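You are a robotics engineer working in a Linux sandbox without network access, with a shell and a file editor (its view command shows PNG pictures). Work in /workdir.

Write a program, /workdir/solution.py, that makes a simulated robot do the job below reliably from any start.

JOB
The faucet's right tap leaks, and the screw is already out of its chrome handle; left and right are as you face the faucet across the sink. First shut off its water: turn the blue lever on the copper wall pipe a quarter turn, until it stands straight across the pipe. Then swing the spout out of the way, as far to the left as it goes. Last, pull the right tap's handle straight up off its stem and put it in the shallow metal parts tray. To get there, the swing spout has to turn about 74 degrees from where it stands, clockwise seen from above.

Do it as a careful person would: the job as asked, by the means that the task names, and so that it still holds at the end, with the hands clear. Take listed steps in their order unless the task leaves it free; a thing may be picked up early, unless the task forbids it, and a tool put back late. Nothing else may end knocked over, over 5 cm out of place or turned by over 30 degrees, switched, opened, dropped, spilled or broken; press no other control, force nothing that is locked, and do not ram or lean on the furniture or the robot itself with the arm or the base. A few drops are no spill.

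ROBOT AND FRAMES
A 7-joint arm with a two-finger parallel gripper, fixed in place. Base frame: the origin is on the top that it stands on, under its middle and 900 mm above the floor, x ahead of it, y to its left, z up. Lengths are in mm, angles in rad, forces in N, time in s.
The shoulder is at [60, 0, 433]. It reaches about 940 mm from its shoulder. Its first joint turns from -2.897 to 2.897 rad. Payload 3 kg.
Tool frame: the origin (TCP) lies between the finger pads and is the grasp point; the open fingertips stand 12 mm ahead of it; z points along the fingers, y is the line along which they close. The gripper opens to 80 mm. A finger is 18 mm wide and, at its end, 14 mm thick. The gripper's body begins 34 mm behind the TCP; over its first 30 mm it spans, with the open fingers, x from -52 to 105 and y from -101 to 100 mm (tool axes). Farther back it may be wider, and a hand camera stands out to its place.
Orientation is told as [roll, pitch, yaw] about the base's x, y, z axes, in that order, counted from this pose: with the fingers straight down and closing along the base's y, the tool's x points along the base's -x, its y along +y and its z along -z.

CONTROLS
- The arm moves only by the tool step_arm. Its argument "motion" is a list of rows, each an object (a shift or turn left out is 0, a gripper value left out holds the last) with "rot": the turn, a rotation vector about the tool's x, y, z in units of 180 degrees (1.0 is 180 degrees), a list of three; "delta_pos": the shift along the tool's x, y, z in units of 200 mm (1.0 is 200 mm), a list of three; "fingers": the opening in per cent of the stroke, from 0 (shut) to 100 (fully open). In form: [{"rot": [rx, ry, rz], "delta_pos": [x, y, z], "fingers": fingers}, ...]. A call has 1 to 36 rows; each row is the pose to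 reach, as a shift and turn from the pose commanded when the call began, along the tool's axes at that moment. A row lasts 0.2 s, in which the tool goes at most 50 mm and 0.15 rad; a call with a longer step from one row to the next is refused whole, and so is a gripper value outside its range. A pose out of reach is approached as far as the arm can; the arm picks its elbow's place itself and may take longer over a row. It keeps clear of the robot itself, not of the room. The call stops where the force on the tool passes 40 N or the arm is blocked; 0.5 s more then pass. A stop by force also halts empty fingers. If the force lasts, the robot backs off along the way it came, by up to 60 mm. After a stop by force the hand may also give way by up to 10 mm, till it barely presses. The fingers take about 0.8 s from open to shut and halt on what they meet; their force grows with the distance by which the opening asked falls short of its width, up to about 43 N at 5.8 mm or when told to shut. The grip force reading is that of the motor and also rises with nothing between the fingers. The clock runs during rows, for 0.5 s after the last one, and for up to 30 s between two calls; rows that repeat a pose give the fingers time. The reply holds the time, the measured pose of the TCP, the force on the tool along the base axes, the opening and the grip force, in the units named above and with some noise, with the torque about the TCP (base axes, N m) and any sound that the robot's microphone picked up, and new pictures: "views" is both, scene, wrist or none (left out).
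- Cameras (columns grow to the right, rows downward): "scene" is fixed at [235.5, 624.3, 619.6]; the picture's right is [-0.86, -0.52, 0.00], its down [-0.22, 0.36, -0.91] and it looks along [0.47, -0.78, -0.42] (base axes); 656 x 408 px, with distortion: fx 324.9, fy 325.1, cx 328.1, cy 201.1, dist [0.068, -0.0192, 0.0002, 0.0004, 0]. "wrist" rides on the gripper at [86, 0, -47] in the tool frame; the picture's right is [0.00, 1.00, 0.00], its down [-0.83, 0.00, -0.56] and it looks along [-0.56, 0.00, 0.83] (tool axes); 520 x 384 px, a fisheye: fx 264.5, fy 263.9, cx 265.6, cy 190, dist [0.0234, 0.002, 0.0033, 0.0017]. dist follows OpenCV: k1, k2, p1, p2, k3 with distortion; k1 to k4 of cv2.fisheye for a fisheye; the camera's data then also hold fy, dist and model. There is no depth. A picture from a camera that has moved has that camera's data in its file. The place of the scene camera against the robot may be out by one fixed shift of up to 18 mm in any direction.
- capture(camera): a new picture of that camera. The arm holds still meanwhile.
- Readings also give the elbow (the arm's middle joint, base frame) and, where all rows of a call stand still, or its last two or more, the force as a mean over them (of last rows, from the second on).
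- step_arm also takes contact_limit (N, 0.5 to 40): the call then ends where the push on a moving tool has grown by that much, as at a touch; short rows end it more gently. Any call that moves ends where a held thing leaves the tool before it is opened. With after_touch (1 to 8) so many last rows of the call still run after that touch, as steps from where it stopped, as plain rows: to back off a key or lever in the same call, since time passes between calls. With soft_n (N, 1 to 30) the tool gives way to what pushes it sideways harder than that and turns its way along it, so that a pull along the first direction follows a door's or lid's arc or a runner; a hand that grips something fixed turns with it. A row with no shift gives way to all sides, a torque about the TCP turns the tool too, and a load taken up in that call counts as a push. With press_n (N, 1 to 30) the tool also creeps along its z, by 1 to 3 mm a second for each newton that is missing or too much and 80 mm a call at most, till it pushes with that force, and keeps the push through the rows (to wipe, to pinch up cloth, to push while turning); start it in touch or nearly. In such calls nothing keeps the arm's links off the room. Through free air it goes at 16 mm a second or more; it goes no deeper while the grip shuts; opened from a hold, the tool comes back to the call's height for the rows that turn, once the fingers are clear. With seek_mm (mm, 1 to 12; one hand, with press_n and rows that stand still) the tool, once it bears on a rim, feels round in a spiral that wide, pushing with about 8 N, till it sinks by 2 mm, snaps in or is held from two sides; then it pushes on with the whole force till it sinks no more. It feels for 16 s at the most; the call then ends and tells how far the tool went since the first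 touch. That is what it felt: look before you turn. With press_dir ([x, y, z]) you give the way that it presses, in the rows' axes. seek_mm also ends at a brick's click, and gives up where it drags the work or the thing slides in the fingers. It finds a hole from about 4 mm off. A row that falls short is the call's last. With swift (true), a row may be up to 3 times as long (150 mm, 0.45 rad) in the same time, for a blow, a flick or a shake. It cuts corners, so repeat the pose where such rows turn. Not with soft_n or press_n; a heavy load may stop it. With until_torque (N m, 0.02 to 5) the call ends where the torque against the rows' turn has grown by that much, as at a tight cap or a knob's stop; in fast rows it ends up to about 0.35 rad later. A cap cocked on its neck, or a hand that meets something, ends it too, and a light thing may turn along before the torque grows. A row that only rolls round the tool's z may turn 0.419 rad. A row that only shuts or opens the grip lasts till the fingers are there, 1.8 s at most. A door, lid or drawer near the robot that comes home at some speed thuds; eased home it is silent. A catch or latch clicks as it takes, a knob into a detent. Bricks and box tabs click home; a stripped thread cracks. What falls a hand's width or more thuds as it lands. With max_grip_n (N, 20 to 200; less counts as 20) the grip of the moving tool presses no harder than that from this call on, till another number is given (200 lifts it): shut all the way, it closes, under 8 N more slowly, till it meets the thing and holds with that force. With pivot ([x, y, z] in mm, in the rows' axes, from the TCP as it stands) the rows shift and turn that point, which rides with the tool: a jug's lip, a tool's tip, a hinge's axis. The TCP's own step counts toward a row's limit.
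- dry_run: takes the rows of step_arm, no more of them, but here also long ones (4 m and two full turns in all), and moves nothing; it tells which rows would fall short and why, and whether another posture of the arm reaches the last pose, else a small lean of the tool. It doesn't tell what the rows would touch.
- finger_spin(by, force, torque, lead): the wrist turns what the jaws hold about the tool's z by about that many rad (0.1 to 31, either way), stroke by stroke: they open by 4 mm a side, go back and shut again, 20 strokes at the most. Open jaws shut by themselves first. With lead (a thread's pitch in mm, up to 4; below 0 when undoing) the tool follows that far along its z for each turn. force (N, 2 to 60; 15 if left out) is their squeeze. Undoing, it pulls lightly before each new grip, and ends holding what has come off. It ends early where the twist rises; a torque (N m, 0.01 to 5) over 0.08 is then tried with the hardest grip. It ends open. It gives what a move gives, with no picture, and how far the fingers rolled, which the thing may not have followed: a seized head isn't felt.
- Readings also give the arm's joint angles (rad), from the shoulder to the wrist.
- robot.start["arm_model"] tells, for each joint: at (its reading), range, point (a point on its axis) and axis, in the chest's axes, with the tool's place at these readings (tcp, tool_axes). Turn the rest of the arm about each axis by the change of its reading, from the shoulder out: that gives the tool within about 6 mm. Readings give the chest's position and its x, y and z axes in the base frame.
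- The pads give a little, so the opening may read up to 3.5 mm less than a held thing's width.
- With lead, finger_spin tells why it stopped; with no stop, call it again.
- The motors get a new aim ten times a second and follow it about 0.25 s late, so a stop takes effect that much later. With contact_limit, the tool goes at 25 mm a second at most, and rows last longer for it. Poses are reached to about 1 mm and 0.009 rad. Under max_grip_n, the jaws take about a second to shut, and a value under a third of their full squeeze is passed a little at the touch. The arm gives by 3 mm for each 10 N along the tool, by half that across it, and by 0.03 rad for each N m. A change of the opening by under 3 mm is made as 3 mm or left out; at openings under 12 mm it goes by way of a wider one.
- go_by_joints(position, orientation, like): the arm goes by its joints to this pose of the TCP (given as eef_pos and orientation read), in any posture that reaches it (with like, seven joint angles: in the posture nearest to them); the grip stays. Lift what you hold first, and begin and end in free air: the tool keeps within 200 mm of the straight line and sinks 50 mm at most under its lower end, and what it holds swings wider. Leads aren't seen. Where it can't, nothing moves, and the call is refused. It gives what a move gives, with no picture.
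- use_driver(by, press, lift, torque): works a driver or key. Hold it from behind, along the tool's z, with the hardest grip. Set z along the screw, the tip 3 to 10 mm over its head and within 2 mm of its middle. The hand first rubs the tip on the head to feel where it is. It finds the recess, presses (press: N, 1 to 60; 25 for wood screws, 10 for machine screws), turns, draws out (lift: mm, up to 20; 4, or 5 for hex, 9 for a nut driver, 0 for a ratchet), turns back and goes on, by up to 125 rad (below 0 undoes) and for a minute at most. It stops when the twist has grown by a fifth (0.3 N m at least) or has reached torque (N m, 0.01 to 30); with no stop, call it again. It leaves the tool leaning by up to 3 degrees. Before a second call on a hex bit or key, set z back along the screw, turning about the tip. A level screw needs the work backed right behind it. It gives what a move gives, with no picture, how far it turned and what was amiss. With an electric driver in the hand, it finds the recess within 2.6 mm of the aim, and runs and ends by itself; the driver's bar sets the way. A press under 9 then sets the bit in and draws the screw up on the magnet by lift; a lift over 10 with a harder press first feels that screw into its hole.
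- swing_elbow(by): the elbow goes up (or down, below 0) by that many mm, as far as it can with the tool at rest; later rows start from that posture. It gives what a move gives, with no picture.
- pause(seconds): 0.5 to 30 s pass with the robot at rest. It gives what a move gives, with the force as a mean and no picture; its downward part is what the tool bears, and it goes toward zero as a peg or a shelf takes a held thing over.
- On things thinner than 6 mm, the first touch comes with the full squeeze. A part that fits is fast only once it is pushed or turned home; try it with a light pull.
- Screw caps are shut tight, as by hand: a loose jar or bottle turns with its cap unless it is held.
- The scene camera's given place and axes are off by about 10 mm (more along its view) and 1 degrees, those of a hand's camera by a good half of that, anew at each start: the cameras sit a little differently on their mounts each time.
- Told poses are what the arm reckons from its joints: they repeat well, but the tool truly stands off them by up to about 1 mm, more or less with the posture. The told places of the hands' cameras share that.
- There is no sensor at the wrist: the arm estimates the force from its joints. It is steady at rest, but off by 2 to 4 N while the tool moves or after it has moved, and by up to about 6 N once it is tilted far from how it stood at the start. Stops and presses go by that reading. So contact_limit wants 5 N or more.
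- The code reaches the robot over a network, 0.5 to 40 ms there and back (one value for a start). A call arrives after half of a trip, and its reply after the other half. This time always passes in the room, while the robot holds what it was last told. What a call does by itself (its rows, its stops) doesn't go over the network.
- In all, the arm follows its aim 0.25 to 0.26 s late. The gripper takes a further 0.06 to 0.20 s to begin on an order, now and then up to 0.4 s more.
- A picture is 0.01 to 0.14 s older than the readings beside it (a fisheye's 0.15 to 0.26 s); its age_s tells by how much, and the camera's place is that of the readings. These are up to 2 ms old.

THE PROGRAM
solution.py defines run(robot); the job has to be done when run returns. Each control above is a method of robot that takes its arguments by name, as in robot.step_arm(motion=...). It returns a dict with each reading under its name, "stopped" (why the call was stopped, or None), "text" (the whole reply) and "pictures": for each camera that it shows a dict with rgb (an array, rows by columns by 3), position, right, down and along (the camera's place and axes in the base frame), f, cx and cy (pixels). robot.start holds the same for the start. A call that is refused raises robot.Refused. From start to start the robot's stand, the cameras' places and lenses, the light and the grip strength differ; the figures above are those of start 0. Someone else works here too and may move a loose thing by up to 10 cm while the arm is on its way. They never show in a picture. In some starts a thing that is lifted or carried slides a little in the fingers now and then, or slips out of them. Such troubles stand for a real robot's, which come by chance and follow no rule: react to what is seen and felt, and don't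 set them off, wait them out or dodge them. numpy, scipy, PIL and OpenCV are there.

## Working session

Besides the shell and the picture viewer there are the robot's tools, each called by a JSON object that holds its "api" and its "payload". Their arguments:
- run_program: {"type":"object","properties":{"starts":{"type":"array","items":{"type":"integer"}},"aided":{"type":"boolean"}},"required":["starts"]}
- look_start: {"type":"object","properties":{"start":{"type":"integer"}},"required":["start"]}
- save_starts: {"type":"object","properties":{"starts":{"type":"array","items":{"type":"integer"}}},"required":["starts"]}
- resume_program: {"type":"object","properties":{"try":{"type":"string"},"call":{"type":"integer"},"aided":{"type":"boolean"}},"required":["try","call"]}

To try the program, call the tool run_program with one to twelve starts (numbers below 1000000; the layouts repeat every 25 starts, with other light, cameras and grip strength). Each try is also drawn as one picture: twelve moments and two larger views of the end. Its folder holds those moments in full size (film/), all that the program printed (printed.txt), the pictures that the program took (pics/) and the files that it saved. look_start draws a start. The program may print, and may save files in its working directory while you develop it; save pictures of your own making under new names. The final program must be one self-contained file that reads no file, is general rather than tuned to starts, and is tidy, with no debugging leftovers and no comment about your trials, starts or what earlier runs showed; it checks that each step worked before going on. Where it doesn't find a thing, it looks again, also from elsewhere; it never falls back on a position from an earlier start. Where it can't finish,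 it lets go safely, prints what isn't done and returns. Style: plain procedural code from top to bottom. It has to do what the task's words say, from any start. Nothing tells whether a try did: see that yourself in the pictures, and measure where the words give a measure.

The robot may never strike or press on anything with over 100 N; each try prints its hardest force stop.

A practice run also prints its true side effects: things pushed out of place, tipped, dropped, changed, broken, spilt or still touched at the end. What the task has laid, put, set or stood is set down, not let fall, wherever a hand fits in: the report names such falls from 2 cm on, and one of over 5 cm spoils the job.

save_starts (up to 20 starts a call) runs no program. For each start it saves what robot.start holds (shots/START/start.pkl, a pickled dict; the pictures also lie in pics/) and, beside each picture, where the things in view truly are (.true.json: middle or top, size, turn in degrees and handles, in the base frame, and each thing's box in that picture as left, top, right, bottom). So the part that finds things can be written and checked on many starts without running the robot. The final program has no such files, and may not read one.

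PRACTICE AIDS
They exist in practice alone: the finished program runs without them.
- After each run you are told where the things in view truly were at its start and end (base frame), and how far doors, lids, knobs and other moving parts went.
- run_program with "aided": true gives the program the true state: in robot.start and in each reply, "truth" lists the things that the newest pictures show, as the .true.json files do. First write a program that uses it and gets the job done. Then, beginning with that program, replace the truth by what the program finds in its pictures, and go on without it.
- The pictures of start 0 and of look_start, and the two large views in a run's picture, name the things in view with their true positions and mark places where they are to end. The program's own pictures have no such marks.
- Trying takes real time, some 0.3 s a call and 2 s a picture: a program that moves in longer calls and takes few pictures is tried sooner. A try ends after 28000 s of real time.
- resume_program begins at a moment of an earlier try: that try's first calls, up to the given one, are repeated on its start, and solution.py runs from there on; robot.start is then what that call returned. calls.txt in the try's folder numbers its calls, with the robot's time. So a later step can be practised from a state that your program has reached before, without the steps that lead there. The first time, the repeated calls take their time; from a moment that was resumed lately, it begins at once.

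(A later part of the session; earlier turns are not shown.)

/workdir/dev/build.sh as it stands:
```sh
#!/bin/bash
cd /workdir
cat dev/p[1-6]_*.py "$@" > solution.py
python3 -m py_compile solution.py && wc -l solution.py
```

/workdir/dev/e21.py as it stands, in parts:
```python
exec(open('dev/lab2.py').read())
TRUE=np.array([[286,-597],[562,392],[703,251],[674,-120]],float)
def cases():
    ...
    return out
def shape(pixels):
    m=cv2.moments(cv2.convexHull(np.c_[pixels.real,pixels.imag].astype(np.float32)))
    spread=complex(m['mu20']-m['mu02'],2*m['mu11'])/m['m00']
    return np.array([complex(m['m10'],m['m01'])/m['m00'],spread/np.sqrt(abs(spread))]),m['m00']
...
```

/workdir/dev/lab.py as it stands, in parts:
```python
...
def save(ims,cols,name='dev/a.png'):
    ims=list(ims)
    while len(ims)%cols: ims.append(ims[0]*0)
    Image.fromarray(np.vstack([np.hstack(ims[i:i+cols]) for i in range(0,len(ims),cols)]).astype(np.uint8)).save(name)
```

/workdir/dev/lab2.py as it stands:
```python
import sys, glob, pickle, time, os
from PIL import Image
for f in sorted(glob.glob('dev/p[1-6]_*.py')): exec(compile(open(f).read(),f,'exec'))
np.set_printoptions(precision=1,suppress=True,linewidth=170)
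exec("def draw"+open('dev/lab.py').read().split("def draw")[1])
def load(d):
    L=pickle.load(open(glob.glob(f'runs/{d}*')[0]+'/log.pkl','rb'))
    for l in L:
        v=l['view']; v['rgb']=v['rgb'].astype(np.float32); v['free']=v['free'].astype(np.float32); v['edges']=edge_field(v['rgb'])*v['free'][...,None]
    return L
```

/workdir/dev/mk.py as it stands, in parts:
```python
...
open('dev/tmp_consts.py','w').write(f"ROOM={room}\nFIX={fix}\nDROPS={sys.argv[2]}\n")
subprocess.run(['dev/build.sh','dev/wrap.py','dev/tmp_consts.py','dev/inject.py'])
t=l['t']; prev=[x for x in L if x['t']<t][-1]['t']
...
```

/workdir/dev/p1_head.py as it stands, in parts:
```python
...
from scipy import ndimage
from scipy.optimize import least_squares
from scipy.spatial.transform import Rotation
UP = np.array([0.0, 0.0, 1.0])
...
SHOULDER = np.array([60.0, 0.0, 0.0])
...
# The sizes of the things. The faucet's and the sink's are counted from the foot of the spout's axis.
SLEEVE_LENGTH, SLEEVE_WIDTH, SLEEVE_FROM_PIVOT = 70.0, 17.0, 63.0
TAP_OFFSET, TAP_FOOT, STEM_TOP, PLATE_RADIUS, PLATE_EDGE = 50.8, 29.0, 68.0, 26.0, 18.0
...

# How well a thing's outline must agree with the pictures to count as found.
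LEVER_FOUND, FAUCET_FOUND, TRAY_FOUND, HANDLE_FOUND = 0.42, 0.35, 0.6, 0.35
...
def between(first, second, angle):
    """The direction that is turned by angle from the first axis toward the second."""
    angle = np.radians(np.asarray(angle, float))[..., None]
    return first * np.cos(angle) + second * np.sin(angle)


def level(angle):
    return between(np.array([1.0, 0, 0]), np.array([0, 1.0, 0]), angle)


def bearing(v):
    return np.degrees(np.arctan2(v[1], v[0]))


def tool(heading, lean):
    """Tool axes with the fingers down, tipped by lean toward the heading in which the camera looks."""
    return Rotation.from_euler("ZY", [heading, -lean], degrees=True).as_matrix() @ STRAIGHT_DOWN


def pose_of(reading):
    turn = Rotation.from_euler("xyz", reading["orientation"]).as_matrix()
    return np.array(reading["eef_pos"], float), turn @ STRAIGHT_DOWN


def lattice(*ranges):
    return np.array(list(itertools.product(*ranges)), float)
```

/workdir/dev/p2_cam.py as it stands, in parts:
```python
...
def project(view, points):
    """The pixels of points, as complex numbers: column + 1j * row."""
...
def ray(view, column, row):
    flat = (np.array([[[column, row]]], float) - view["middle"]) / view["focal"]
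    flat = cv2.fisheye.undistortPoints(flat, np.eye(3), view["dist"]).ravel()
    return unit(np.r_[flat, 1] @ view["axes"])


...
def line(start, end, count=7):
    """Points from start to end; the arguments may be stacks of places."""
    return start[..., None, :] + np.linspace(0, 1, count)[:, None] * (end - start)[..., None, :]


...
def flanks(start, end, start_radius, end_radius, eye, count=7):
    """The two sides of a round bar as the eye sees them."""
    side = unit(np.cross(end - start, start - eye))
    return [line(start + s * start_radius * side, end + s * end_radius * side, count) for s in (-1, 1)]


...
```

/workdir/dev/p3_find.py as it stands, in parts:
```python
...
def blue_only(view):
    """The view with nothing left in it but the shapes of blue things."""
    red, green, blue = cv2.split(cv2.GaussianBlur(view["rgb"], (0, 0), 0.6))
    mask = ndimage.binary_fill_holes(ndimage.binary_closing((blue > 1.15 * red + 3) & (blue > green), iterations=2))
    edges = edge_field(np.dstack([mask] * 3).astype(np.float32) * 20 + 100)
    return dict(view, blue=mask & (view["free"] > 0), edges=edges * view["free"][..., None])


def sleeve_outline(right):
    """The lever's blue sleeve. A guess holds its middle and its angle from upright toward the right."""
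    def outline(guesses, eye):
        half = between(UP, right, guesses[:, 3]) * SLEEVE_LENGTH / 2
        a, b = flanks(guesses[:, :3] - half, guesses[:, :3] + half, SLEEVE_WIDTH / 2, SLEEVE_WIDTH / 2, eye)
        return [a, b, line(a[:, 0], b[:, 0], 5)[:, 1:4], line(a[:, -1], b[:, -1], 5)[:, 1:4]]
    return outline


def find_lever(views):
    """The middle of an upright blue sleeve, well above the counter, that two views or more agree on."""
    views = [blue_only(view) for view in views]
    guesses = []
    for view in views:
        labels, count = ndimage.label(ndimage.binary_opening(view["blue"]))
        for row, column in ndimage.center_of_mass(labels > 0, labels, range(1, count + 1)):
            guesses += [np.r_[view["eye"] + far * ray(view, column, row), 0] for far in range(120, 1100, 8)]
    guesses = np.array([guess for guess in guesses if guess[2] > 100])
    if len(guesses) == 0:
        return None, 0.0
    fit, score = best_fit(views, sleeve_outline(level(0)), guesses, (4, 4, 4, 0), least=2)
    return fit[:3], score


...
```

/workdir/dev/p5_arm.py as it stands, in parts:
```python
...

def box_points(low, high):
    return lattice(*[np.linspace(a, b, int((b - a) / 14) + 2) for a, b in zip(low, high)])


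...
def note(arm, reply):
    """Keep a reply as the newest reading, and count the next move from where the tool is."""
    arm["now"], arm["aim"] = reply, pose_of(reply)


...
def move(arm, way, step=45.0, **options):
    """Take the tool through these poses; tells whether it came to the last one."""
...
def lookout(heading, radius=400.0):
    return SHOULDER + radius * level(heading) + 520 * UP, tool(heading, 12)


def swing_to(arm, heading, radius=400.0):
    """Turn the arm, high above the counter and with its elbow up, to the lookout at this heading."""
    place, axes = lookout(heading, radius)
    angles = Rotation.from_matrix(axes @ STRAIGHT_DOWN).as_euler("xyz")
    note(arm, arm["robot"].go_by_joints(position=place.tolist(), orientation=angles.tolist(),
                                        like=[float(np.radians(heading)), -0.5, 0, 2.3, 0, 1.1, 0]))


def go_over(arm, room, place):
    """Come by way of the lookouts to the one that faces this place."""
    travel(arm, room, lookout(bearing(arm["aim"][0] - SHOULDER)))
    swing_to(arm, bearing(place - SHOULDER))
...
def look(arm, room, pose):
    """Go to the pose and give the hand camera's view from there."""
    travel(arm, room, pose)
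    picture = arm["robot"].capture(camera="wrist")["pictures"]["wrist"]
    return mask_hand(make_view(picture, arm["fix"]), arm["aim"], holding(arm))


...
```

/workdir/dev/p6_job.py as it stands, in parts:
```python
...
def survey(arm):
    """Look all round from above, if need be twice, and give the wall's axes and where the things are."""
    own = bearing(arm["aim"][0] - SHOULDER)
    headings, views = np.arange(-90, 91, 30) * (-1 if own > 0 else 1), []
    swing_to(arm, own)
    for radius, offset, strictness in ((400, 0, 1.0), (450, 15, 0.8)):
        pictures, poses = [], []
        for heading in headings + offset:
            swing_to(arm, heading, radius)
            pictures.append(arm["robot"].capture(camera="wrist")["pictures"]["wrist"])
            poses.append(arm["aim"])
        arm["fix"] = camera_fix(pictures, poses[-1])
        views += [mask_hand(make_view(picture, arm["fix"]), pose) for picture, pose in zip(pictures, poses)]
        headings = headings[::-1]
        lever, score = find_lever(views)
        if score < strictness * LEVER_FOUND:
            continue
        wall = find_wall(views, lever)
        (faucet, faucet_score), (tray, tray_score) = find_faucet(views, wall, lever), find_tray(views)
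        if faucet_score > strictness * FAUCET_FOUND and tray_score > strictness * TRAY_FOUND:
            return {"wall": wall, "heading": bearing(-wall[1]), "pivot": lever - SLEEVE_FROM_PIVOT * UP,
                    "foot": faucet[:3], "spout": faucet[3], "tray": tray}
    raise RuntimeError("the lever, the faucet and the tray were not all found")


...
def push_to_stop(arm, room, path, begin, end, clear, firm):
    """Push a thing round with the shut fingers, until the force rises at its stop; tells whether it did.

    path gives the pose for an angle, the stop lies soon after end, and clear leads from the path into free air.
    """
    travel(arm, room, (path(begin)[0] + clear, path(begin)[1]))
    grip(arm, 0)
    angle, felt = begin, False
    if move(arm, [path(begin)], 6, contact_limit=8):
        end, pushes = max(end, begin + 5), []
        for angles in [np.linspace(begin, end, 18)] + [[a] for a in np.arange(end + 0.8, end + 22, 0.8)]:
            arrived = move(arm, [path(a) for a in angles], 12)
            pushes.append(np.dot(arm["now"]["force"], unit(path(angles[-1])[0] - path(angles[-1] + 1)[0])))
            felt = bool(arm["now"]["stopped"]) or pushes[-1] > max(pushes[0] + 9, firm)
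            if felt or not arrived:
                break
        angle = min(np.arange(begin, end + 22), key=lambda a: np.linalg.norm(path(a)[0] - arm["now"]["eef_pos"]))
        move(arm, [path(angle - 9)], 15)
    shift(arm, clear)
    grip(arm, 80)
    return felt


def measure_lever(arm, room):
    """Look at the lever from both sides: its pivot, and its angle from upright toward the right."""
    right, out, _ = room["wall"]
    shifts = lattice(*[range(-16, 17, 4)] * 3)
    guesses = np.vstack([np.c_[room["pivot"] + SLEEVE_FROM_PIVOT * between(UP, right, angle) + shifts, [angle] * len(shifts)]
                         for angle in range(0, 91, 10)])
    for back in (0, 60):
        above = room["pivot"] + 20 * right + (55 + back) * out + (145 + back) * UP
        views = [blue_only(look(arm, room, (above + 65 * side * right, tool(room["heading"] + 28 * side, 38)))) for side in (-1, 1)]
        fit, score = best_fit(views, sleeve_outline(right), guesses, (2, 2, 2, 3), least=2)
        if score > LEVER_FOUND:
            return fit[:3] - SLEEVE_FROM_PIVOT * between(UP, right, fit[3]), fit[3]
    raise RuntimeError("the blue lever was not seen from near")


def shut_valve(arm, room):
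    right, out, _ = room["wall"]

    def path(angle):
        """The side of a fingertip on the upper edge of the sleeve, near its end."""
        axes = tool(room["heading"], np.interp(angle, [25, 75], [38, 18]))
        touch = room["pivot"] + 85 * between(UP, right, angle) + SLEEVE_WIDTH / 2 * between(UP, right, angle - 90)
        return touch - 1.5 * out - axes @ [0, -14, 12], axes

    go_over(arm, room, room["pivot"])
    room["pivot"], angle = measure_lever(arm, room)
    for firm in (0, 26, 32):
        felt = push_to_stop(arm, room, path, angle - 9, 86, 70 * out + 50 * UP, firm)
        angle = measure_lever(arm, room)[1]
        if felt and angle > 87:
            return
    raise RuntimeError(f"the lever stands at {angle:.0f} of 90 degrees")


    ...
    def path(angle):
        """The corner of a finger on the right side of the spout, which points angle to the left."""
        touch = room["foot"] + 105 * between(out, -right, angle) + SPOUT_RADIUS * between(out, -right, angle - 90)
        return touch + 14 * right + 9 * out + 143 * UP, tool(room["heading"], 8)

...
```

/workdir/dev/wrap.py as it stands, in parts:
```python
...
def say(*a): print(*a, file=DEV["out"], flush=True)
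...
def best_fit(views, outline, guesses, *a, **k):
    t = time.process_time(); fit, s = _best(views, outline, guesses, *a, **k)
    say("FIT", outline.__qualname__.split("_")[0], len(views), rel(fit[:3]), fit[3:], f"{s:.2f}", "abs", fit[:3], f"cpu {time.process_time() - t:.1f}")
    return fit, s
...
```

```bash
cd /workdir && cat > dev/t_swing.py <<'E'

def run(robot):
    arm = {"robot": robot}; note(arm, robot.start)
    own = bearing(arm["aim"][0] - SHOULDER); print("own", round(own))
    def attempt(h, r=400.0):
        try:
            swing_to(arm, h, r); print("ok", round(h), r, arm["now"]["joint angles"]); return True
        except robot.Refused as e:
            print("refused", round(h), r, e); return False
    for h, r in ((own, 400), (own, 400), (own, 450), (105, 400), (90, 400), (60, 400)):
        if attempt(h, r): break
    for h in (90, 105, 112, 120, 135, 90, 0, -90, -105, -120, -135):
        attempt(h)
    attempt(-105, 450); attempt(0, 450); attempt(105, 450)
E
dev/build.sh dev/t_swing.py; python3 - <<'E'
import pickle,glob,numpy as np
for f in sorted(glob.glob('/workdir/shots/*/start.pkl'),key=lambda f:int(f.split('/')[-2])):
    s=pickle.load(open(f,'rb')); p=np.array(s['eef_pos'])-[60,0,0]
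    print(f.split('/')[-2],round(np.degrees(np.arctan2(p[1],p[0]))),round(np.hypot(p[0],p[1])),p[2],s['orientation'][2],s['joint angles'][6],end=' | ')
E
```

```text
807 solution.py
0 -31 464 521.1 0.001 -0.508 | 1 46 497 498.0 0.0 0.787 | 2 96 424 477.4 0.0 1.438 | 3 -88 374 463.3 0.0 -1.525 | 4 31 433 469.5 0.0 0.534 | 5 62 350 510.6 -0.002 1.059 | 6 6 351 488.8 0.0 0.176 | 7 81 413 473.3 0.0 1.395 | 8 97 493 473.4 0.0 1.581 | 9 -13 416 488.9 -0.002 -0.213 | 10 105 404 526.2 0.002 1.623 | 11 57 520 474.5 0.0 1.004 | 12 -28 428 503.8 0.0 -0.48 | 13 80 461 485.2 0.0 1.382 | 14 88 414 500.4 0.0 1.405 | 15 14 400 456.3 0.002 0.234 | 16 86 379 512.9 0.0 1.401 | 17 29 423 512.7 0.0 0.499 | 18 96 386 527.8 0.001 1.45 | 19 36 455 472.6 0.002 0.614 | 20 49 379 456.4 0.002 0.834 | 21 81 413 536.2 0.0 1.389 | 22 35 378 522.5 0.0 0.637 | 23 78 500 517.1 0.0 1.351 | 24 24 429 491.0 0.005 0.403 | 114 112 504 474.7 -0.001 1.874 | 
```

{"api": "run_program", "payload": {"starts": [114], "aided": true}}

```text
start 114: the program ran to its end; ended at 26 s after 18 calls; force stops 0; side effects: none; picture: runs/022_start114/film.png
truly, at the start (base frame, mm): cold shut-off valve middle [562.0, 392.0, 285.0], turned to 90.0 degrees (shut 0.0, open 90.0); swing spout middle [110.0, 719.0, 121.0], turned to 17.0 degrees (shut -60.0, open 60.0)
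truly, at the end (base frame, mm): cold shut-off valve middle [562.0, 392.0, 285.0], turned to 90.0 degrees (shut 0.0, open 90.0); swing spout middle [110.0, 719.0, 121.0], turned to 17.0 degrees (shut -60.0, open 60.0)
truly, parts that move: cold shut-off valve turns from 0 (shut) to 90 (open) degrees: 90 at the start, 90 to 90 on the way, 90 at the end; swing spout turns from -60 (shut) to 60 (open) degrees: 17 at the start, 17 to 17 on the way, 17 at the end
own 112
refused 112 400 it found no way there; nothing moved
refused 112 400 it found no way there; nothing moved
refused 112 450 it found no way there; nothing moved
ok 105 400 [1.649, -0.644, 0.154, 2.501, 0.117, 1.068, -0.094]
ok 90 400.0 [1.449, -0.635, 0.099, 2.498, 0.084, 1.07, -0.072]
ok 105 400.0 [1.663, -0.637, 0.143, 2.494, 0.103, 1.075, -0.084]
refused 112 400.0 it found no way there; nothing moved
refused 120 400.0 it found no way there; nothing moved
refused 135 400.0 it found no way there; nothing moved
ok 90 400.0 [1.452, -0.635, 0.094, 2.498, 0.082, 1.07, -0.072]
ok 0 400.0 [-0.033, -0.632, 0.026, 2.498, 0.026, 1.068, -0.026]
ok -90 400.0 [-1.686, -0.635, 0.094, 2.498, 0.075, 1.07, -0.068]
ok -105 400.0 [-1.791, -0.634, -0.035, 2.498, -0.023, 1.07, 0.021]
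ok -120 400.0 [-2.042, -0.632, -0.045, 2.496, -0.03, 1.07, 0.021]
ok -135 400.0 [-2.293, -0.635, -0.052, 2.499, -0.038, 1.066, 0.033]
ok -105 450 [-1.89, -0.468, 0.052, 2.372, 0.028, 1.028, -0.023]
ok 0 450 [-0.049, -0.469, 0.044, 2.375, 0.023, 1.025, -0.017]
ok 105 450 [1.782, -0.469, 0.045, 2.374, 0.021, 1.026, -0.016]
```

```bash
cd /workdir && cat > dev/e22.py <<'E'
exec(open('dev/lab2.py').read())
ims=[]
for f in sorted(glob.glob('shots/*/start.pkl'),key=lambda f:int(f.split('/')[-2])):
    s=pickle.load(open(f,'rb')); c=np.array(s['pictures']['scene']['position']); 
    print(f.split('/')[-2],c.round(),round(bearing(c-SHOULDER)),round(np.linalg.norm((c-SHOULDER)[:2])),end=' | ')
    im=cv2.resize(np.asarray(s['pictures']['wrist']['rgb'],np.uint8),(240,177),interpolation=cv2.INTER_AREA)
    cv2.putText(im,f.split('/')[-2],(5,20),0,0.6,(0,255,0),2); ims.append(im)
save(ims,6)
E
python3 dev/e22.py
```

```text
0 [236. 624. 620.] 74 648 | 1 [ 411. -469.  790.] -53 585 | 2 [214. 634. 765.] 76 652 | 3 [234. 620. 629.] 74 645 | 4 [  52. -618.  784.] -91 618 | 5 [ 73. 648. 770.] 89 649 | 6 [ 61. 624. 616.] 90 624 | 7 [ 402. -475.  772.] -54 585 | 8 [ 243. -477.  790.] -69 511 | 9 [  69. -490.  769.] -89 490 | 10 [216. 639. 762.] 76 658 | 11 [ 66. 631. 612.] 89 631 | 12 [  63. -623.  619.] -90 623 | 13 [ 70. 636. 611.] 89 636 | 14 [ 399. -468.  784.] -54 578 | 15 [233. 492. 764.] 71 522 | 16 [ 384. -474.  620.] -56 575 | 17 [ 57. 630. 768.] 90 630 | 18 [214. 490. 762.] 73 514 | 19 [ 56. 632. 766.] 90 632 | 20 [ 54. 635. 764.] 91 635 | 21 [ 409. -471.  620.] -53 586 | 22 [228. 486. 764.] 71 514 | 23 [ 386. -473.  621.] -55 574 | 24 [ 72. 504. 770.] 89 504 | 114 [ 410. -474.  776.] -54 589 | 
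```

View /workdir/dev/a.png

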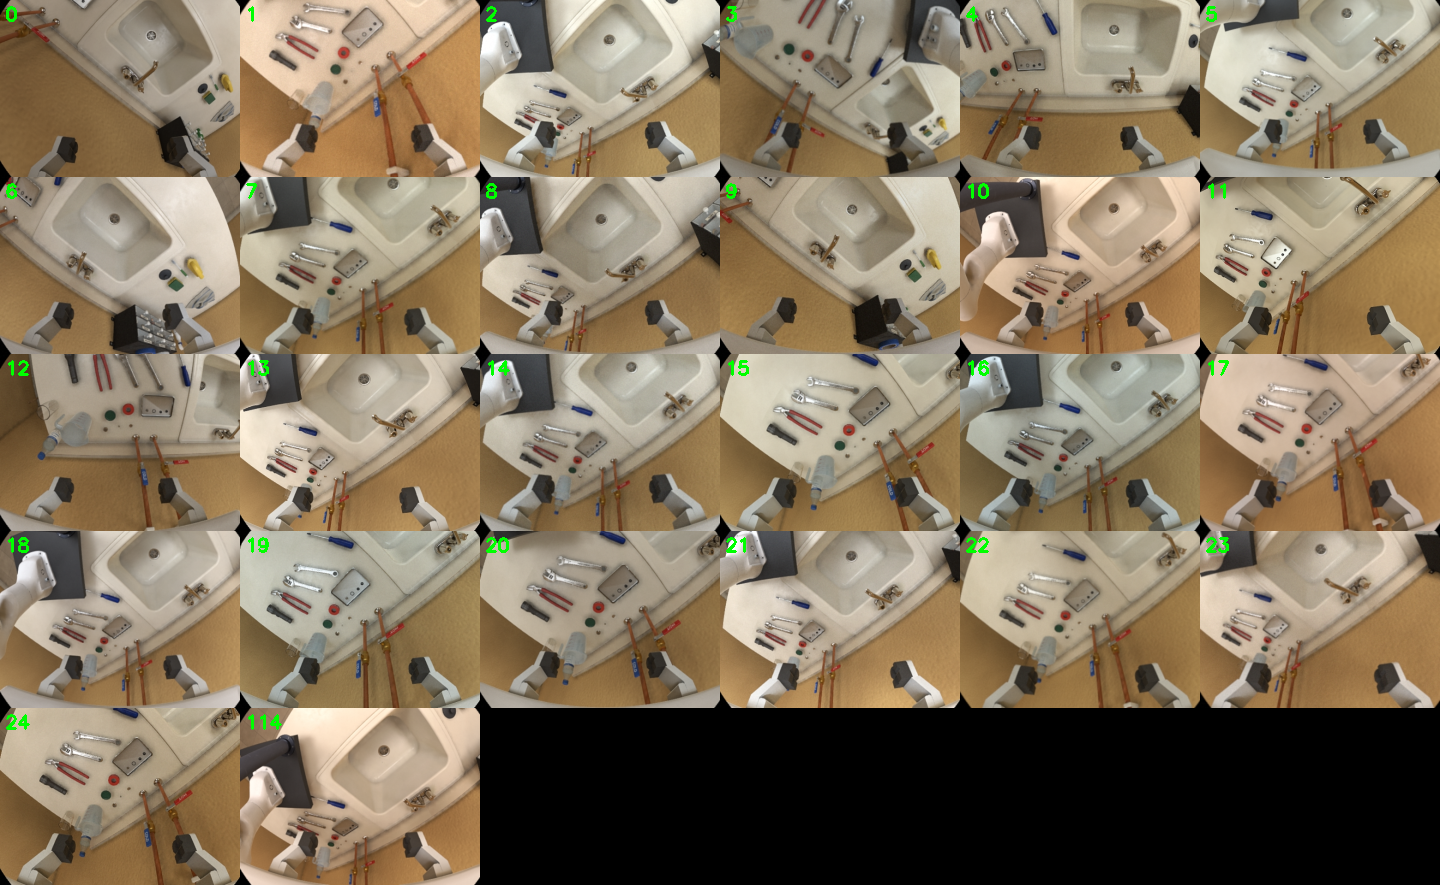

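```bash
cd /workdir && python3 - <<'E'
import re
def sub(f,a,b):
    s=open(f).read(); assert s.count(a)==1,(f,a,s.count(a)); open(f,'w').write(s.replace(a,b))
sub('dev/p1_head.py',"SLEEVE_LENGTH, SLEEVE_WIDTH, SLEEVE_FROM_PIVOT = 70.0, 17.0, 63.0","SLEEVE_LENGTH, SLEEVE_WIDTH, SLEEVE_THICKNESS, SLEEVE_FROM_PIVOT = 70.0, 17.0, 6.0, 63.0")
sub('dev/p3_find.py','''def sleeve_outline(right):
    """The lever's blue sleeve. A guess holds its middle and its angle from upright toward the right."""
    def outline(guesses, eye):
        half = between(UP, right, guesses[:, 3]) * SLEEVE_LENGTH / 2
        a, b = flanks(guesses[:, :3] - half, guesses[:, :3] + half, SLEEVE_WIDTH / 2, SLEEVE_WIDTH / 2, eye)
        return [a, b, line(a[:, 0], b[:, 0], 5)[:, 1:4], line(a[:, -1], b[:, -1], 5)[:, 1:4]]
    return outline
''','''def sleeve_outline(guesses, eye):
    """The lever's blue sleeve, standing upright. A guess holds its middle."""
    half = SLEEVE_LENGTH / 2 * UP
    a, b = flanks(guesses - half, guesses + half, SLEEVE_WIDTH / 2, SLEEVE_WIDTH / 2, eye)
    return [a, b, line(a[:, 0], b[:, 0], 5)[:, 1:4], line(a[:, -1], b[:, -1], 5)[:, 1:4]]
''')
sub('dev/p3_find.py','''            guesses += [np.r_[view["eye"] + far * ray(view, column, row), 0] for far in range(120, 1100, 8)]''','''            guesses += list(view["eye"] + np.arange(120, 1100, 8)[:, None] * ray(view, column, row))''')
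sub('dev/p3_find.py','''    fit, score = best_fit(views, sleeve_outline(level(0)), guesses, (4, 4, 4, 0), least=2)
    return fit[:3], score
''','''    return best_fit(views, sleeve_outline, guesses, (4, 4, 4), least=2)


def silhouette(pixels):
    """The middle of the patch round these pixels, and its long way with the direction doubled."""
    moments = cv2.moments(cv2.convexHull(np.c_[pixels.real, pixels.imag].astype(np.float32)))
    spread = complex(moments["mu20"] - moments["mu02"], 2 * moments["mu11"]) / moments["m00"]
    return np.array([complex(moments["m10"], moments["m01"]) / moments["m00"], spread / np.sqrt(abs(spread))])


def fit_lever(views, wall, pivot):
    """The pivot and the angle at which the sleeve covers the blue patches near it, or None if it can't."""
    corners = lattice(np.linspace(-1, 1, 5), (-1, 1), (-1, 1)) * [SLEEVE_LENGTH, SLEEVE_WIDTH, SLEEVE_THICKNESS] / 2

    def sleeve(guess):
        axes = np.vstack([between(UP, wall[0], guess[3] + np.array([0, 90])), wall[1]])
        return guess[:3] + (corners + [SLEEVE_FROM_PIVOT, 0, 0]) @ axes

    sweep, seen = np.vstack([sleeve(np.r_[pivot, angle]) for angle in range(-10, 101, 5)]), []
    for view in views:
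        labels = ndimage.label(ndimage.binary_opening(blue_only(view)["blue"]))[0]
        pixels = project(view, sweep)
        crossed = ndimage.map_coordinates(labels, [pixels.imag, pixels.real], order=0)
        rows, columns = np.nonzero(np.isin(labels, crossed[crossed > 0]))
        if len(rows) < 100:
            return None
        seen.append(silhouette(columns + 1j * rows))

    def misfit(guess):
        miss = np.ravel([silhouette(project(view, sleeve(guess))) for view in views]) - np.ravel(seen)
        return np.r_[miss.real, miss.imag]
    fit = least_squares(lambda change: misfit(np.r_[pivot, 45] + change - 100), np.full(4, 100.0), diff_step=0.003)
    return np.r_[pivot, 45] + fit.x - 100 if abs(fit.fun).max() < 4 else None
''')
sub('dev/p6_job.py','''    shifts = lattice(*[range(-16, 17, 4)] * 3)
    guesses = np.vstack([np.c_[room["pivot"] + SLEEVE_FROM_PIVOT * between(UP, right, angle) + shifts, [angle] * len(shifts)]
                         for angle in range(0, 91, 10)])
''','')
sub('dev/p6_job.py','''        views = [blue_only(look(arm, room, (above + 65 * side * right, tool(room["heading"] + 28 * side, 38)))) for side in (-1, 1)]
        fit, score = best_fit(views, sleeve_outline(right), guesses, (2, 2, 2, 3), least=2)
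        if score > LEVER_FOUND:
            return fit[:3] - SLEEVE_FROM_PIVOT * between(UP, right, fit[3]), fit[3]
''','''        views = [look(arm, room, (above + 65 * side * right, tool(room["heading"] + 28 * side, 38))) for side in (-1, 1)]
        fit = fit_lever(views, room["wall"], room["pivot"])
        if fit is not None:
            return fit[:3], fit[3]
''')
sub('dev/p6_job.py','''        angle = measure_lever(arm, room)[1]
''','''        room["pivot"], angle = measure_lever(arm, room)
''')
sub('dev/p6_job.py','''    swing_to(arm, own)
''','')
sub('dev/p6_job.py','''path(angle - 9)], 15)''','''path(angle - 8), path(angle - 16)], 15)''')
sub('dev/p5_arm.py','''    note(arm, arm["robot"].go_by_joints(position=place.tolist(), orientation=angles.tolist(),
                                        like=[float(np.radians(heading)), -0.5, 0, 2.3, 0, 1.1, 0]))
''','''    try:
        note(arm, arm["robot"].go_by_joints(position=place.tolist(), orientation=angles.tolist(),
                                            like=[float(np.radians(heading)), -0.5, 0, 2.3, 0, 1.1, 0]))
    except arm["robot"].Refused:
        move(arm, [lookout(angle, radius) for angle in np.linspace(bearing(arm["aim"][0] - SHOULDER), heading, 4)[1:]])
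        arm["aim"] = pose_of(arm["now"])
''')
E
cat > dev/e23.py <<'E'
__name__='x'
exec(open('dev/e21.py').read().replace("def shape","def shape_").replace("def box","def box_"))
for name,k,views,room,piv,ang in cases():
    t=time.process_time(); f=fit_lever(views,room['wall'],room['pivot'])
    print(name,k,None if f is None else (room['wall']@(f[:3]-piv),round(f[3]-ang,1)),round(time.process_time()-t,2))
E
python3 dev/e23.py
```

```text
012_start100 0 (array([-3.2, -0.3,  0.6]), np.float64(0.3)) 0.07
012_start100 2 (array([-3.1, -1.7, -0.4]), np.float64(-0.6)) 0.06
012_start100 4 (array([-2.3, -1.8,  0.7]), np.float64(-0.1)) 0.06
012_start100 6 (array([-3.5, -3.9, -1. ]), np.float64(-0.1)) 0.07
013_start101 0 (array([ 0.2, -0.6,  1.4]), np.float64(0.0)) 0.06
013_start101 2 (array([ 1.8, -0.6,  1.9]), np.float64(0.4)) 0.06
014_start102 0 (array([-1.1, -0. , -2.9]), np.float64(0.5)) 0.06
014_start102 2 (array([ 1.5,  1.7, -2. ]), np.float64(-0.0)) 0.06
019_start109 0 (array([-0.4,  0.4,  0.5]), np.float64(-0.1)) 0.06
019_start109 2 (array([-0.3, -0.6, -0.5]), np.float64(-0.1)) 0.06
019_start110 0 (array([-0.3, -1.8,  1.3]), np.float64(-0.6)) 0.06
019_start110 2 (array([-1. ,  0.4,  3.2]), np.float64(0.4)) 0.06
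020_start111 0 (array([-1.2, -1. ,  1.1]), np.float64(-0.4)) 0.06
020_start111 2 (array([ 0.3, -2.2, -1.4]), np.float64(-0.3)) 0.06
020_start112 0 (array([-0.8,  1.6,  0.4]), np.float64(-0.6)) 0.06
020_start112 2 (array([-1.4,  0.4,  0.1]), np.float64(0.3)) 0.06
020_start113 0 (array([ 0.4,  0.7, -1.1]), np.float64(-0.6)) 0.06
020_start113 2 (array([ 1.2,  1. , -2.1]), np.float64(-0.5)) 0.06
020_start115 0 (array([-0.4, -0.6, -0.8]), np.float64(-0.0)) 0.07
020_start115 2 (array([-0.7,  2.2, -0.1]), np.float64(0.6)) 0.06
020_start116 0 (array([-1.8,  2.1,  0. ]), np.float64(-0.0)) 0.06
020_start116 2 (array([-1.7,  0.7, -1.3]), np.float64(0.3)) 0.06
020_start117 0 (array([-3.2,  1.6,  1.3]), np.float64(0.2)) 0.06
020_start117 2 (array([-2.3,  0.1,  1. ]), np.float64(0.1)) 0.06
020_start117 4 (array([-2.5,  1.2,  2.7]), np.float64(0.9)) 0.06
020_start117 6 (array([-2.5,  0.3,  0.9]), np.float64(0.5)) 0.06
020_start117 8 (array([-3.2, -0.3, -0.2]), np.float64(0.1)) 0.06
020_start118 0 (array([-3.6,  0. ,  0.8]), np.float64(-1.0)) 0.06
020_start118 2 (array([-3.2, -0.2,  0.1]), np.float64(-0.6)) 0.06
```

```bash
cd /workdir && python3 -c "import scipy; print(scipy.__version__)" && python3 - <<'E'
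def sub(f,a,b):
    s=open(f).read(); assert s.count(a)==1,(f,a,s.count(a)); open(f,'w').write(s.replace(a,b))
sub('dev/p3_find.py','''    fit = least_squares(lambda change: misfit(np.r_[pivot, 45] + change - 100), np.full(4, 100.0), diff_step=0.003)
    return np.r_[pivot, 45] + fit.x - 100 if abs(fit.fun).max() < 4 else None
''','''    fit = least_squares(misfit, np.r_[pivot, 45], lambda guess: approx_fprime(guess, misfit, 0.3))
    return fit.x if abs(fit.fun).max() < 6 else None
''')
sub('dev/p1_head.py','import least_squares','import approx_fprime, least_squares')
s=open('dev/wrap.py').read()
s+='''_fl = fit_lever
def fit_lever(*a):
    f = _fl(*a); say("LEVER", f); return f
'''
open('dev/wrap.py','w').write(s)
E
python3 dev/e23.py | cut -c1-80 | tail -12; dev/build.sh dev/wrap.py
```

```text
1.16.1
020_start113 2 (array([ 1.2,  1. , -2.1]), np.float64(-0.5)) 0.06
020_start115 0 (array([-0.4, -0.6, -0.8]), np.float64(-0.0)) 0.06
020_start115 2 (array([-0.7,  2.2, -0.1]), np.float64(0.6)) 0.07
020_start116 0 (array([-1.8,  2.1,  0. ]), np.float64(-0.0)) 0.07
020_start116 2 (array([-1.7,  0.7, -1.3]), np.float64(0.3)) 0.07
020_start117 0 (array([-3.2,  1.6,  1.3]), np.float64(0.2)) 0.06
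020_start117 2 (array([-2.3,  0.1,  1. ]), np.float64(0.1)) 0.06
020_start117 4 (array([-2.5,  1.2,  2.7]), np.float64(0.8)) 0.06
020_start117 6 (array([-2.5,  0.3,  0.9]), np.float64(0.5)) 0.06
020_start117 8 (array([-3.2, -0.3, -0.2]), np.float64(0.0)) 0.06
020_start118 0 (array([-3.6,  0. ,  0.8]), np.float64(-1.0)) 0.06
020_start118 2 (array([-3.2, -0.2,  0.1]), np.float64(-0.6)) 0.06
871 solution.py
```

{"api": "run_program", "payload": {"starts": [114,117,102,103,107], "aided": true}}

```text
start 114: the program ran to its end; ended at 164 s after 115 calls; force stops 0; side effects: none; picture: runs/023_start114/film.png
truly, at the start (base frame, mm): cold shut-off valve middle [562.0, 392.0, 285.0], turned to 90.0 degrees (shut 0.0, open 90.0); swing spout middle [110.0, 719.0, 121.0], turned to 17.0 degrees (shut -60.0, open 60.0)
truly, at the end (base frame, mm): cold shut-off valve middle [600.0, 354.0, 230.0], turned to -0.0 degrees (shut 0.0, open 90.0); swing spout middle [77.0, 795.0, 121.0], turned to -60.0 degrees (shut -60.0, open 60.0); cold tap middle [177.0, 742.0, 55.0], turned to 0.0 degrees (shut 0.0, open 180.0); cold tap handle middle [357.0, 365.0, 28.0], turned -50.0 degrees; parts tray middle [385.0, 350.0, 7.0], turned -45.0 degrees; new washer middle [392.0, 386.0, 6.0], turned -45.0 degrees; small o-ring middle [415.0, 359.0, 5.0], turned -45.0 degrees; worn washer middle [438.0, 333.0, 6.0], turned -45.0 degrees; hot shut-off valve middle [452.0, 502.0, 230.0], turned to -0.0 degrees (shut 0.0, open 90.0); flat screwdriver middle [169.0, 276.0, 13.0], turned -111.0 degrees; combination wrench middle [297.0, 198.0, 5.0], turned -103.0 degrees; thread tape spool middle [498.0, 265.0, 8.0], turned -45.0 degrees; cold index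 cap middle [551.0, 340.0, 2.0], turned -45.0 degrees; adjustable spanner middle [361.0, 120.0, 8.0], turned -111.0 degrees; cold handle screw middle [594.0, 297.0, 6.0], turned -45.0 degrees; lid middle [576.0, 223.0, 24.0], turned -45.0 degrees
truly, parts that move: cold shut-off valve turns from 0 (shut) to 90 (open) degrees: 90 at the start, -0 to 90 on the way, -0 at the end; swing spout turns from -60 (shut) to 60 (open) degrees: 17 at the start, -60 to 17 on the way, -60 at the end; hot shut-off valve turns from 0 (shut) to 90 (open) degrees: -0 at the start, -0 to -0 on the way, -0 at the end; spout outlet turns from 0 (shut) to 0 (open) degrees: 0 at the start, 0 to 0 on the way, 0 at the end; aerators drawer slides from 0 (shut) to 115 (open) mm: 0 at the start, 0 to 0 on the way, 0 at the end; nuts drawer slides from 0 (shut) to 115 (open) mm: 0 at the start, 0 to 0 on the way, 0 at the end; caps drawer slides from 0 (shut) to 115 (open) mm: 0 at the start, 0 to 0 on the way, 0 at the end; cold tap turns from 0 (shut) to 180 (open) degrees: 0 at the start, 0 to 0 on the way, 0 at the end
Done: shut the valve
Done: swing the spout to the left
Done: put the handle in the tray

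start 117: the program ran to its end; ended at 159 s after 110 calls; force stops 0; side effects: none; picture: runs/023_start117/film.png
truly, at the start (base frame, mm): cold shut-off valve middle [703.0, 251.0, 285.0], turned to 90.0 degrees (shut 0.0, open 90.0); swing spout middle [252.0, 578.0, 121.0], turned to 17.0 degrees (shut -60.0, open 60.0); hot shut-off valve middle [594.0, 360.0, 230.0], turned to -0.0 degrees (shut 0.0, open 90.0)
truly, at the end (base frame, mm): cold shut-off valve middle [742.0, 212.0, 230.0], turned to -0.0 degrees (shut 0.0, open 90.0); swing spout middle [218.0, 654.0, 121.0], turned to -60.0 degrees (shut -60.0, open 60.0); cold tap middle [319.0, 600.0, 55.0], turned to 0.0 degrees (shut 0.0, open 180.0); cold tap handle middle [495.0, 220.0, 28.0], turned -45.0 degrees; parts tray middle [527.0, 209.0, 7.0], turned -45.0 degrees; new washer middle [534.0, 244.0, 6.0], turned -45.0 degrees; small o-ring middle [557.0, 217.0, 5.0], turned -45.0 degrees; worn washer middle [580.0, 191.0, 6.0], turned -45.0 degrees; hot shut-off valve middle [594.0, 360.0, 230.0], turned to -0.0 degrees (shut 0.0, open 90.0); flat screwdriver middle [311.0, 134.0, 13.0], turned -111.0 degrees; combination wrench middle [438.0, 57.0, 5.0], turned -103.0 degrees; thread tape spool middle [640.0, 124.0, 8.0], turned -45.0 degrees; cold index cap middle [693.0, 198.0, 2.0], turned -45.0 degrees; adjustable spanner middle [502.0, -21.0, 8.0], turned -111.0 degrees; cold handle screw middle [735.0, 156.0, 6.0], turned -45.0 degrees; lid middle [718.0, 81.0, 24.0], turned -45.0 degrees
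truly, parts that move: cold shut-off valve turns from 0 (shut) to 90 (open) degrees: 90 at the start, -0 to 90 on the way, -0 at the end; swing spout turns from -60 (shut) to 60 (open) degrees: 17 at the start, -60 to 17 on the way, -60 at the end; hot shut-off valve turns from 0 (shut) to 90 (open) degrees: -0 at the start, -0 to -0 on the way, -0 at the end; spout outlet turns from 0 (shut) to 0 (open) degrees: 0 at the start, 0 to 0 on the way, 0 at the end; aerators drawer slides from 0 (shut) to 115 (open) mm: 0 at the start, 0 to 0 on the way, 0 at the end; nuts drawer slides from 0 (shut) to 115 (open) mm: 0 at the start, 0 to 0 on the way, 0 at the end; caps drawer slides from 0 (shut) to 115 (open) mm: 0 at the start, 0 to 0 on the way, 0 at the end; cold tap turns from 0 (shut) to 180 (open) degrees: 0 at the start, 0 to 0 on the way, 0 at the end
Done: shut the valve
Done: swing the spout to the left
Done: put the handle in the tray

start 102: the program ran to its end; ended at 160 s after 113 calls; force stops 0; side effects: none; picture: runs/023_start102/film.png
truly, at the start (base frame, mm): cold shut-off valve middle [703.0, 251.0, 285.0], turned to 90.0 degrees (shut 0.0, open 90.0); swing spout middle [251.0, 578.0, 121.0], turned to 17.0 degrees (shut -60.0, open 60.0); hot shut-off valve middle [594.0, 360.0, 230.0], turned to -0.0 degrees (shut 0.0, open 90.0)
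truly, at the end (base frame, mm): cold shut-off valve middle [742.0, 212.0, 230.0], turned to -0.0 degrees (shut 0.0, open 90.0); swing spout middle [218.0, 654.0, 121.0], turned to -60.0 degrees (shut -60.0, open 60.0); cold tap middle [319.0, 601.0, 55.0], turned to 0.0 degrees (shut 0.0, open 180.0); cold tap handle middle [505.0, 218.0, 28.0], turned -45.0 degrees; parts tray middle [527.0, 209.0, 7.0], turned -45.0 degrees; new washer middle [534.0, 244.0, 6.0], turned -45.0 degrees; small o-ring middle [556.0, 217.0, 5.0], turned -45.0 degrees; worn washer middle [580.0, 191.0, 6.0], turned -45.0 degrees; hot shut-off valve middle [594.0, 360.0, 230.0], turned to -0.0 degrees (shut 0.0, open 90.0); flat screwdriver middle [311.0, 134.0, 13.0], turned -111.0 degrees; combination wrench middle [438.0, 57.0, 5.0], turned -103.0 degrees; thread tape spool middle [640.0, 124.0, 8.0], turned -45.0 degrees; cold index cap middle [693.0, 198.0, 2.0], turned -45.0 degrees; adjustable spanner middle [502.0, -21.0, 8.0], turned -111.0 degrees; cold handle screw middle [735.0, 156.0, 6.0], turned -45.0 degrees; lid middle [718.0, 82.0, 24.0], turned -45.0 degrees
truly, parts that move: cold shut-off valve turns from 0 (shut) to 90 (open) degrees: 90 at the start, 0 to 90 on the way, -0 at the end; swing spout turns from -60 (shut) to 60 (open) degrees: 17 at the start, -60 to 17 on the way, -60 at the end; hot shut-off valve turns from 0 (shut) to 90 (open) degrees: -0 at the start, -0 to -0 on the way, -0 at the end; spout outlet turns from 0 (shut) to 0 (open) degrees: 0 at the start, 0 to 0 on the way, 0 at the end; aerators drawer slides from 0 (shut) to 115 (open) mm: 0 at the start, 0 to 0 on the way, 0 at the end; nuts drawer slides from 0 (shut) to 115 (open) mm: 0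 at the start, 0 to 0 on the way, 0 at the end; caps drawer slides from 0 (shut) to 115 (open) mm: 0 at the start, 0 to 0 on the way, 0 at the end; cold tap turns from 0 (shut) to 180 (open) degrees: 0 at the start, 0 to 0 on the way, 0 at the end
Done: shut the valve
Done: swing the spout to the left
Done: put the handle in the tray

start 103: the program ran to its end; ended at 163 s after 114 calls; force stops 0; side effects: none; picture: runs/023_start103/film.png
truly, at the start (base frame, mm): cold shut-off valve middle [286.0, -597.0, 285.0], turned to 90.0 degrees (shut 0.0, open 90.0); swing spout middle [613.0, -145.0, 121.0], turned to 17.0 degrees (shut -60.0, open 60.0); hot shut-off valve middle [395.0, -488.0, 230.0], turned to -0.0 degrees (shut 0.0, open 90.0)
truly, at the end (base frame, mm): cold shut-off valve middle [247.0, -636.0, 230.0], turned to -0.0 degrees (shut 0.0, open 90.0); swing spout middle [689.0, -112.0, 121.0], turned to -60.0 degrees (shut -60.0, open 60.0); cold tap middle [636.0, -213.0, 55.0], turned to 0.0 degrees (shut 0.0, open 180.0); cold tap handle middle [250.0, -402.0, 28.0], turned -135.0 degrees; parts tray middle [244.0, -421.0, 7.0], turned -135.0 degrees; new washer middle [279.0, -428.0, 6.0], turned -135.0 degrees; small o-ring middle [253.0, -450.0, 5.0], turned -135.0 degrees; worn washer middle [226.0, -474.0, 6.0], turned -135.0 degrees; hot shut-off valve middle [395.0, -488.0, 230.0], turned to -0.0 degrees (shut 0.0, open 90.0); flat screwdriver middle [170.0, -205.0, 13.0], turned 159.0 degrees; thread tape spool middle [159.0, -534.0, 8.0], turned -135.0 degrees; combination wrench middle [92.0, -332.0, 5.0], turned 167.0 degrees; cold index cap middle [233.0, -587.0, 2.0], turned -135.0 degrees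; adjustable spanner middle [14.0, -396.0, 8.0], turned 159.0 degrees; lid middle [117.0, -612.0, 24.0], turned -135.0 degrees; cold handle screw middle [191.0, -629.0, 6.0], turned -135.0 degrees
truly, parts that move: cold shut-off valve turns from 0 (shut) to 90 (open) degrees: 90 at the start, -0 to 90 on the way, -0 at the end; swing spout turns from -60 (shut) to 60 (open) degrees: 17 at the start, -60 to 17 on the way, -60 at the end; hot shut-off valve turns from 0 (shut) to 90 (open) degrees: -0 at the start, -0 to -0 on the way, -0 at the end; spout outlet turns from 0 (shut) to 0 (open) degrees: 0 at the start, 0 to 0 on the way, 0 at the end; aerators drawer slides from 0 (shut) to 115 (open) mm: 0 at the start, 0 to 0 on the way, 0 at the end; nuts drawer slides from 0 (shut) to 115 (open) mm: 0 at the start, 0 to 0 on the way, 0 at the end; caps drawer slides from 0 (shut) to 115 (open) mm: 0 at the start, 0 to 0 on the way, 0 at the end; cold tap turns from 0 (shut) to 180 (open) degrees: 0 at the start, 0 to 0 on the way, 0 at the end
Done: shut the valve
Done: swing the spout to the left
Done: put the handle in the tray

start 107: the program ran to its end; ended at 155 s after 104 calls; force stops 0; side effects: none; picture: runs/023_start107/film.png
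truly, at the start (base frame, mm): cold shut-off valve middle [562.0, 392.0, 285.0], turned to 90.0 degrees (shut 0.0, open 90.0); swing spout middle [110.0, 719.0, 121.0], turned to 17.0 degrees (shut -60.0, open 60.0)
truly, at the end (base frame, mm): cold shut-off valve middle [600.0, 353.0, 230.0], turned to -0.0 degrees (shut 0.0, open 90.0); swing spout middle [77.0, 795.0, 121.0], turned to -60.0 degrees (shut -60.0, open 60.0); cold tap middle [177.0, 742.0, 55.0], turned to 0.0 degrees (shut 0.0, open 180.0); cold tap handle middle [359.0, 361.0, 28.0], turned -45.0 degrees; parts tray middle [385.0, 350.0, 7.0], turned -45.0 degrees; new washer middle [392.0, 385.0, 6.0], turned -45.0 degrees; small o-ring middle [415.0, 359.0, 5.0], turned -45.0 degrees; worn washer middle [438.0, 332.0, 6.0], turned -45.0 degrees; hot shut-off valve middle [452.0, 501.0, 230.0], turned to -0.0 degrees (shut 0.0, open 90.0); flat screwdriver middle [169.0, 276.0, 13.0], turned -111.0 degrees; combination wrench middle [297.0, 198.0, 5.0], turned -103.0 degrees; thread tape spool middle [499.0, 265.0, 8.0], turned -45.0 degrees; cold index cap middle [552.0, 339.0, 2.0], turned -45.0 degrees; adjustable spanner middle [361.0, 120.0, 8.0], turned -111.0 degrees; cold handle screw middle [594.0, 297.0, 6.0], turned -45.0 degrees; lid middle [576.0, 223.0, 24.0], turned -45.0 degrees
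truly, parts that move: cold shut-off valve turns from 0 (shut) to 90 (open) degrees: 90 at the start, -0 to 90 on the way, -0 at the end; swing spout turns from -60 (shut) to 60 (open) degrees: 17 at the start, -60 to 17 on the way, -60 at the end; hot shut-off valve turns from 0 (shut) to 90 (open) degrees: -0 at the start, -0 to -0 on the way, -0 at the end; spout outlet turns from 0 (shut) to 0 (open) degrees: 0 at the start, 0 to 0 on the way, 0 at the end; aerators drawer slides from 0 (shut) to 115 (open) mm: 0 at the start, 0 to 0 on the way, 0 at the end; nuts drawer slides from 0 (shut) to 115 (open) mm: 0 at the start, 0 to 0 on the way, 0 at the end; caps drawer slides from 0 (shut) to 115 (open) mm: 0 at the start, 0 to 0 on the way, 0 at the end; cold tap turns from 0 (shut) to 180 (open) degrees: 0 at the start, 0 to 0 on the way, 0 at the end
Done: shut the valve
Done: swing the spout to the left
Done: put the handle in the tray
```

```bash
cd /workdir && for d in runs/019* runs/020* runs/023*; do echo "$d $(grep -c take_handle $d/detail.txt) $(grep -A3 'take_handle' $d/detail.txt | grep '^grip 0' | cut -d' ' -f3,4 | tr '\n' ' ') | $(grep -A3 'put_in_tray' $d/detail.txt | grep '^grip 0' | cut -d' ' -f3,4 | tr '\n' ' ') | $(grep 'contact_limit.: 6' $d/detail.txt | tail -1 | grep -oE 'at \[[^]]*\]') | $(grep '^FIT handle' $d/detail.txt | grep -oE '\] 0\.[0-9]+ abs' | tr -d ']abs\n') | $(grep '^FIT sleeve 7' $d/detail.txt | grep -oE '\] 0\.[0-9]+ abs'| tr -d ']abs\n') $(grep '^FIT faucet' $d/detail.txt | grep -oE '\] 0\.[0-9]+ abs'| tr -d ']abs\n')"; done; cat dev/lab3.py dev/e14.py
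```

```text
runs/019_start109 1 37.0 41.9  | 36.5 41.7  | at [440.8 139.6  28.6] |  0.49  0.61  |  0.65   0.51  0.60  0.62 
runs/019_start110 1 37.1 32.7  | 37.1 32.7  | at [459.1 138.4  27.5] |  0.53  0.57  |  0.73   0.54  0.59  0.55 
runs/020_start111 1 37.0 30.0  | 37.0 29.3  | at [443.1 141.8  28.4] |  0.51  0.60  |  0.66   0.50  0.58  0.60 
runs/020_start112 1 36.9 38.8  | 36.9 38.9  | at [451.1 139.5  27.5] |  0.50  0.54  |  0.75   0.52  0.57  0.59 
runs/020_start113 1 36.9 40.8  |  | at [449.6 139.9  28. ] |  0.46  0.57  |  0.66   0.46  0.64  0.57 
runs/020_start114 0  |  |  |  |  
runs/020_start115 1 37.0 28.7  | 37.0 29.0  | at [460.4 139.4  28.1] |  0.50  0.62  |  0.64   0.52  0.56  0.61 
runs/020_start116 1 37.1 34.9  | 37.0 34.7  | at [443.4 140.3  27.3] |  0.49  0.60  |  0.79   0.57  0.58  0.56 
runs/020_start117 0  |  |  |  |  0.56   0.51 
runs/020_start118 1 36.6 28.4  | 36.6 27.7  | at [439.3 133.8  30.3] |  0.52  0.59  |  0.63   0.60  0.60  0.57 
runs/023_start102 1 36.9 41.0  | 36.9 41.0  | at [450.  136.5  27.7] |  0.45  0.66  |  0.67   0.53  0.53  0.52 
runs/023_start103 1 37.0 39.4  | 37.0 39.9  | at [452.8 135.4  27.6] |  0.47  0.67  |  0.63   0.51  0.58  0.53 
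runs/023_start107 1 37.2 27.2  | 37.0 27.3  | at [443.6 142.1  27.1] |  0.49  0.61  |  0.74   0.57  0.63  0.62 
runs/023_start114 1 37.0 29.7  | 36.7 30.3  | at [442.9 138.9  28.4] |  0.51  0.62  |  0.72   0.61  0.57  0.57 
runs/023_start117 1 37.1 26.2  | 37.1 26.0  | at [443.4 142.5  28.2] |  0.48  0.57  |  0.58   0.47  0.52  0.58 
exec(open('dev/lab2.py').read())
def cases(pattern='017_*'):
    for d in sorted(glob.glob('runs/'+pattern)):
        L=load(d[5:]); L=[l for l in L if l['tag'] in('before','after','close','bare')]
        G=[L[i:i+3] for i in range(0,len(L),3)]; before=[l['view'] for l in G[0]]; seen=[]
        for g in G[1:]:
            l=g[-1]; room=l['room']; h=l['truth']['cold tap handle']; c=np.array(h['centre'])
            tap=room['foot']+np.array([50.8,0,52.5])@room['wall']
            gone=g[0]['tag']=='bare' or (np.linalg.norm(c-tap)<25 and 'cold tap cartridge' in l['truth'] and d[-3:] in ('105','106') and (d[-3:]=='105' or len(seen)>2))
            seen.append(1)
            if gone and len(seen)>5 and g[0]['tag']!='bare': continue
            yield dict(name=d[-3:],tag=g[0]['tag'],views=[l['view'] for l in g],before=before,room=room,h=h,c=tap if gone else c,gone=gone,tap=tap)
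exec(open('dev/lab3.py').read())
within_reach=lambda a,p:True
for c in cases():
    room=c['room']; W=room['wall']; on=np.linalg.norm(c['c']-c['tap'])<25
    s=f"{c['name']} {c['tag']} {'GONE' if c['gone'] else c['h']['tilt']} {(W@(c['c']-room['foot'])).round()}"; t=time.time()
    if c['tag']=='after':
        f=find_handle(c['views'],c['before'],search_spots(room)); s+=f" -> {(W@(f[:3]-room['foot'])).round()}"
    else:
        f,sc=best_fit(c['views'],handle_outline,handle_guesses(c['c'][:2]+lattice(range(-18,19,3),range(-18,19,3)),ON_STEM if on else LOOSE),(1.5,1.5,0,4,4),least=2)
        s+=f" {sc:.2f} {W@(f[:3]-c['c'])} {W@handle_axis(f[None])[0]}"
        if not c['gone']:
            p,ax=plan_grasp(None,room,f); s+=f" yaw {bearing(-ax[:,0])-room['heading']:.0f} lean {np.degrees(np.arcsin(-ax[2,0])):.0f} off {(p-f[:3])@W[1]:.0f} skew {abs(ax[:,1]@handle_axis(f[None])[0]):.2f}"
    print(s,f'{time.time()-t:.1f}s')
ax=tool(room['heading']+45,20); t=time.time()
way=carry_way(room,(c['tap'],ax),(room['tray'][:3]+61*UP,ax)); print(time.time()-t); print(np.array([W@(p-room['foot']) for p,_ in way]).T.round())
```

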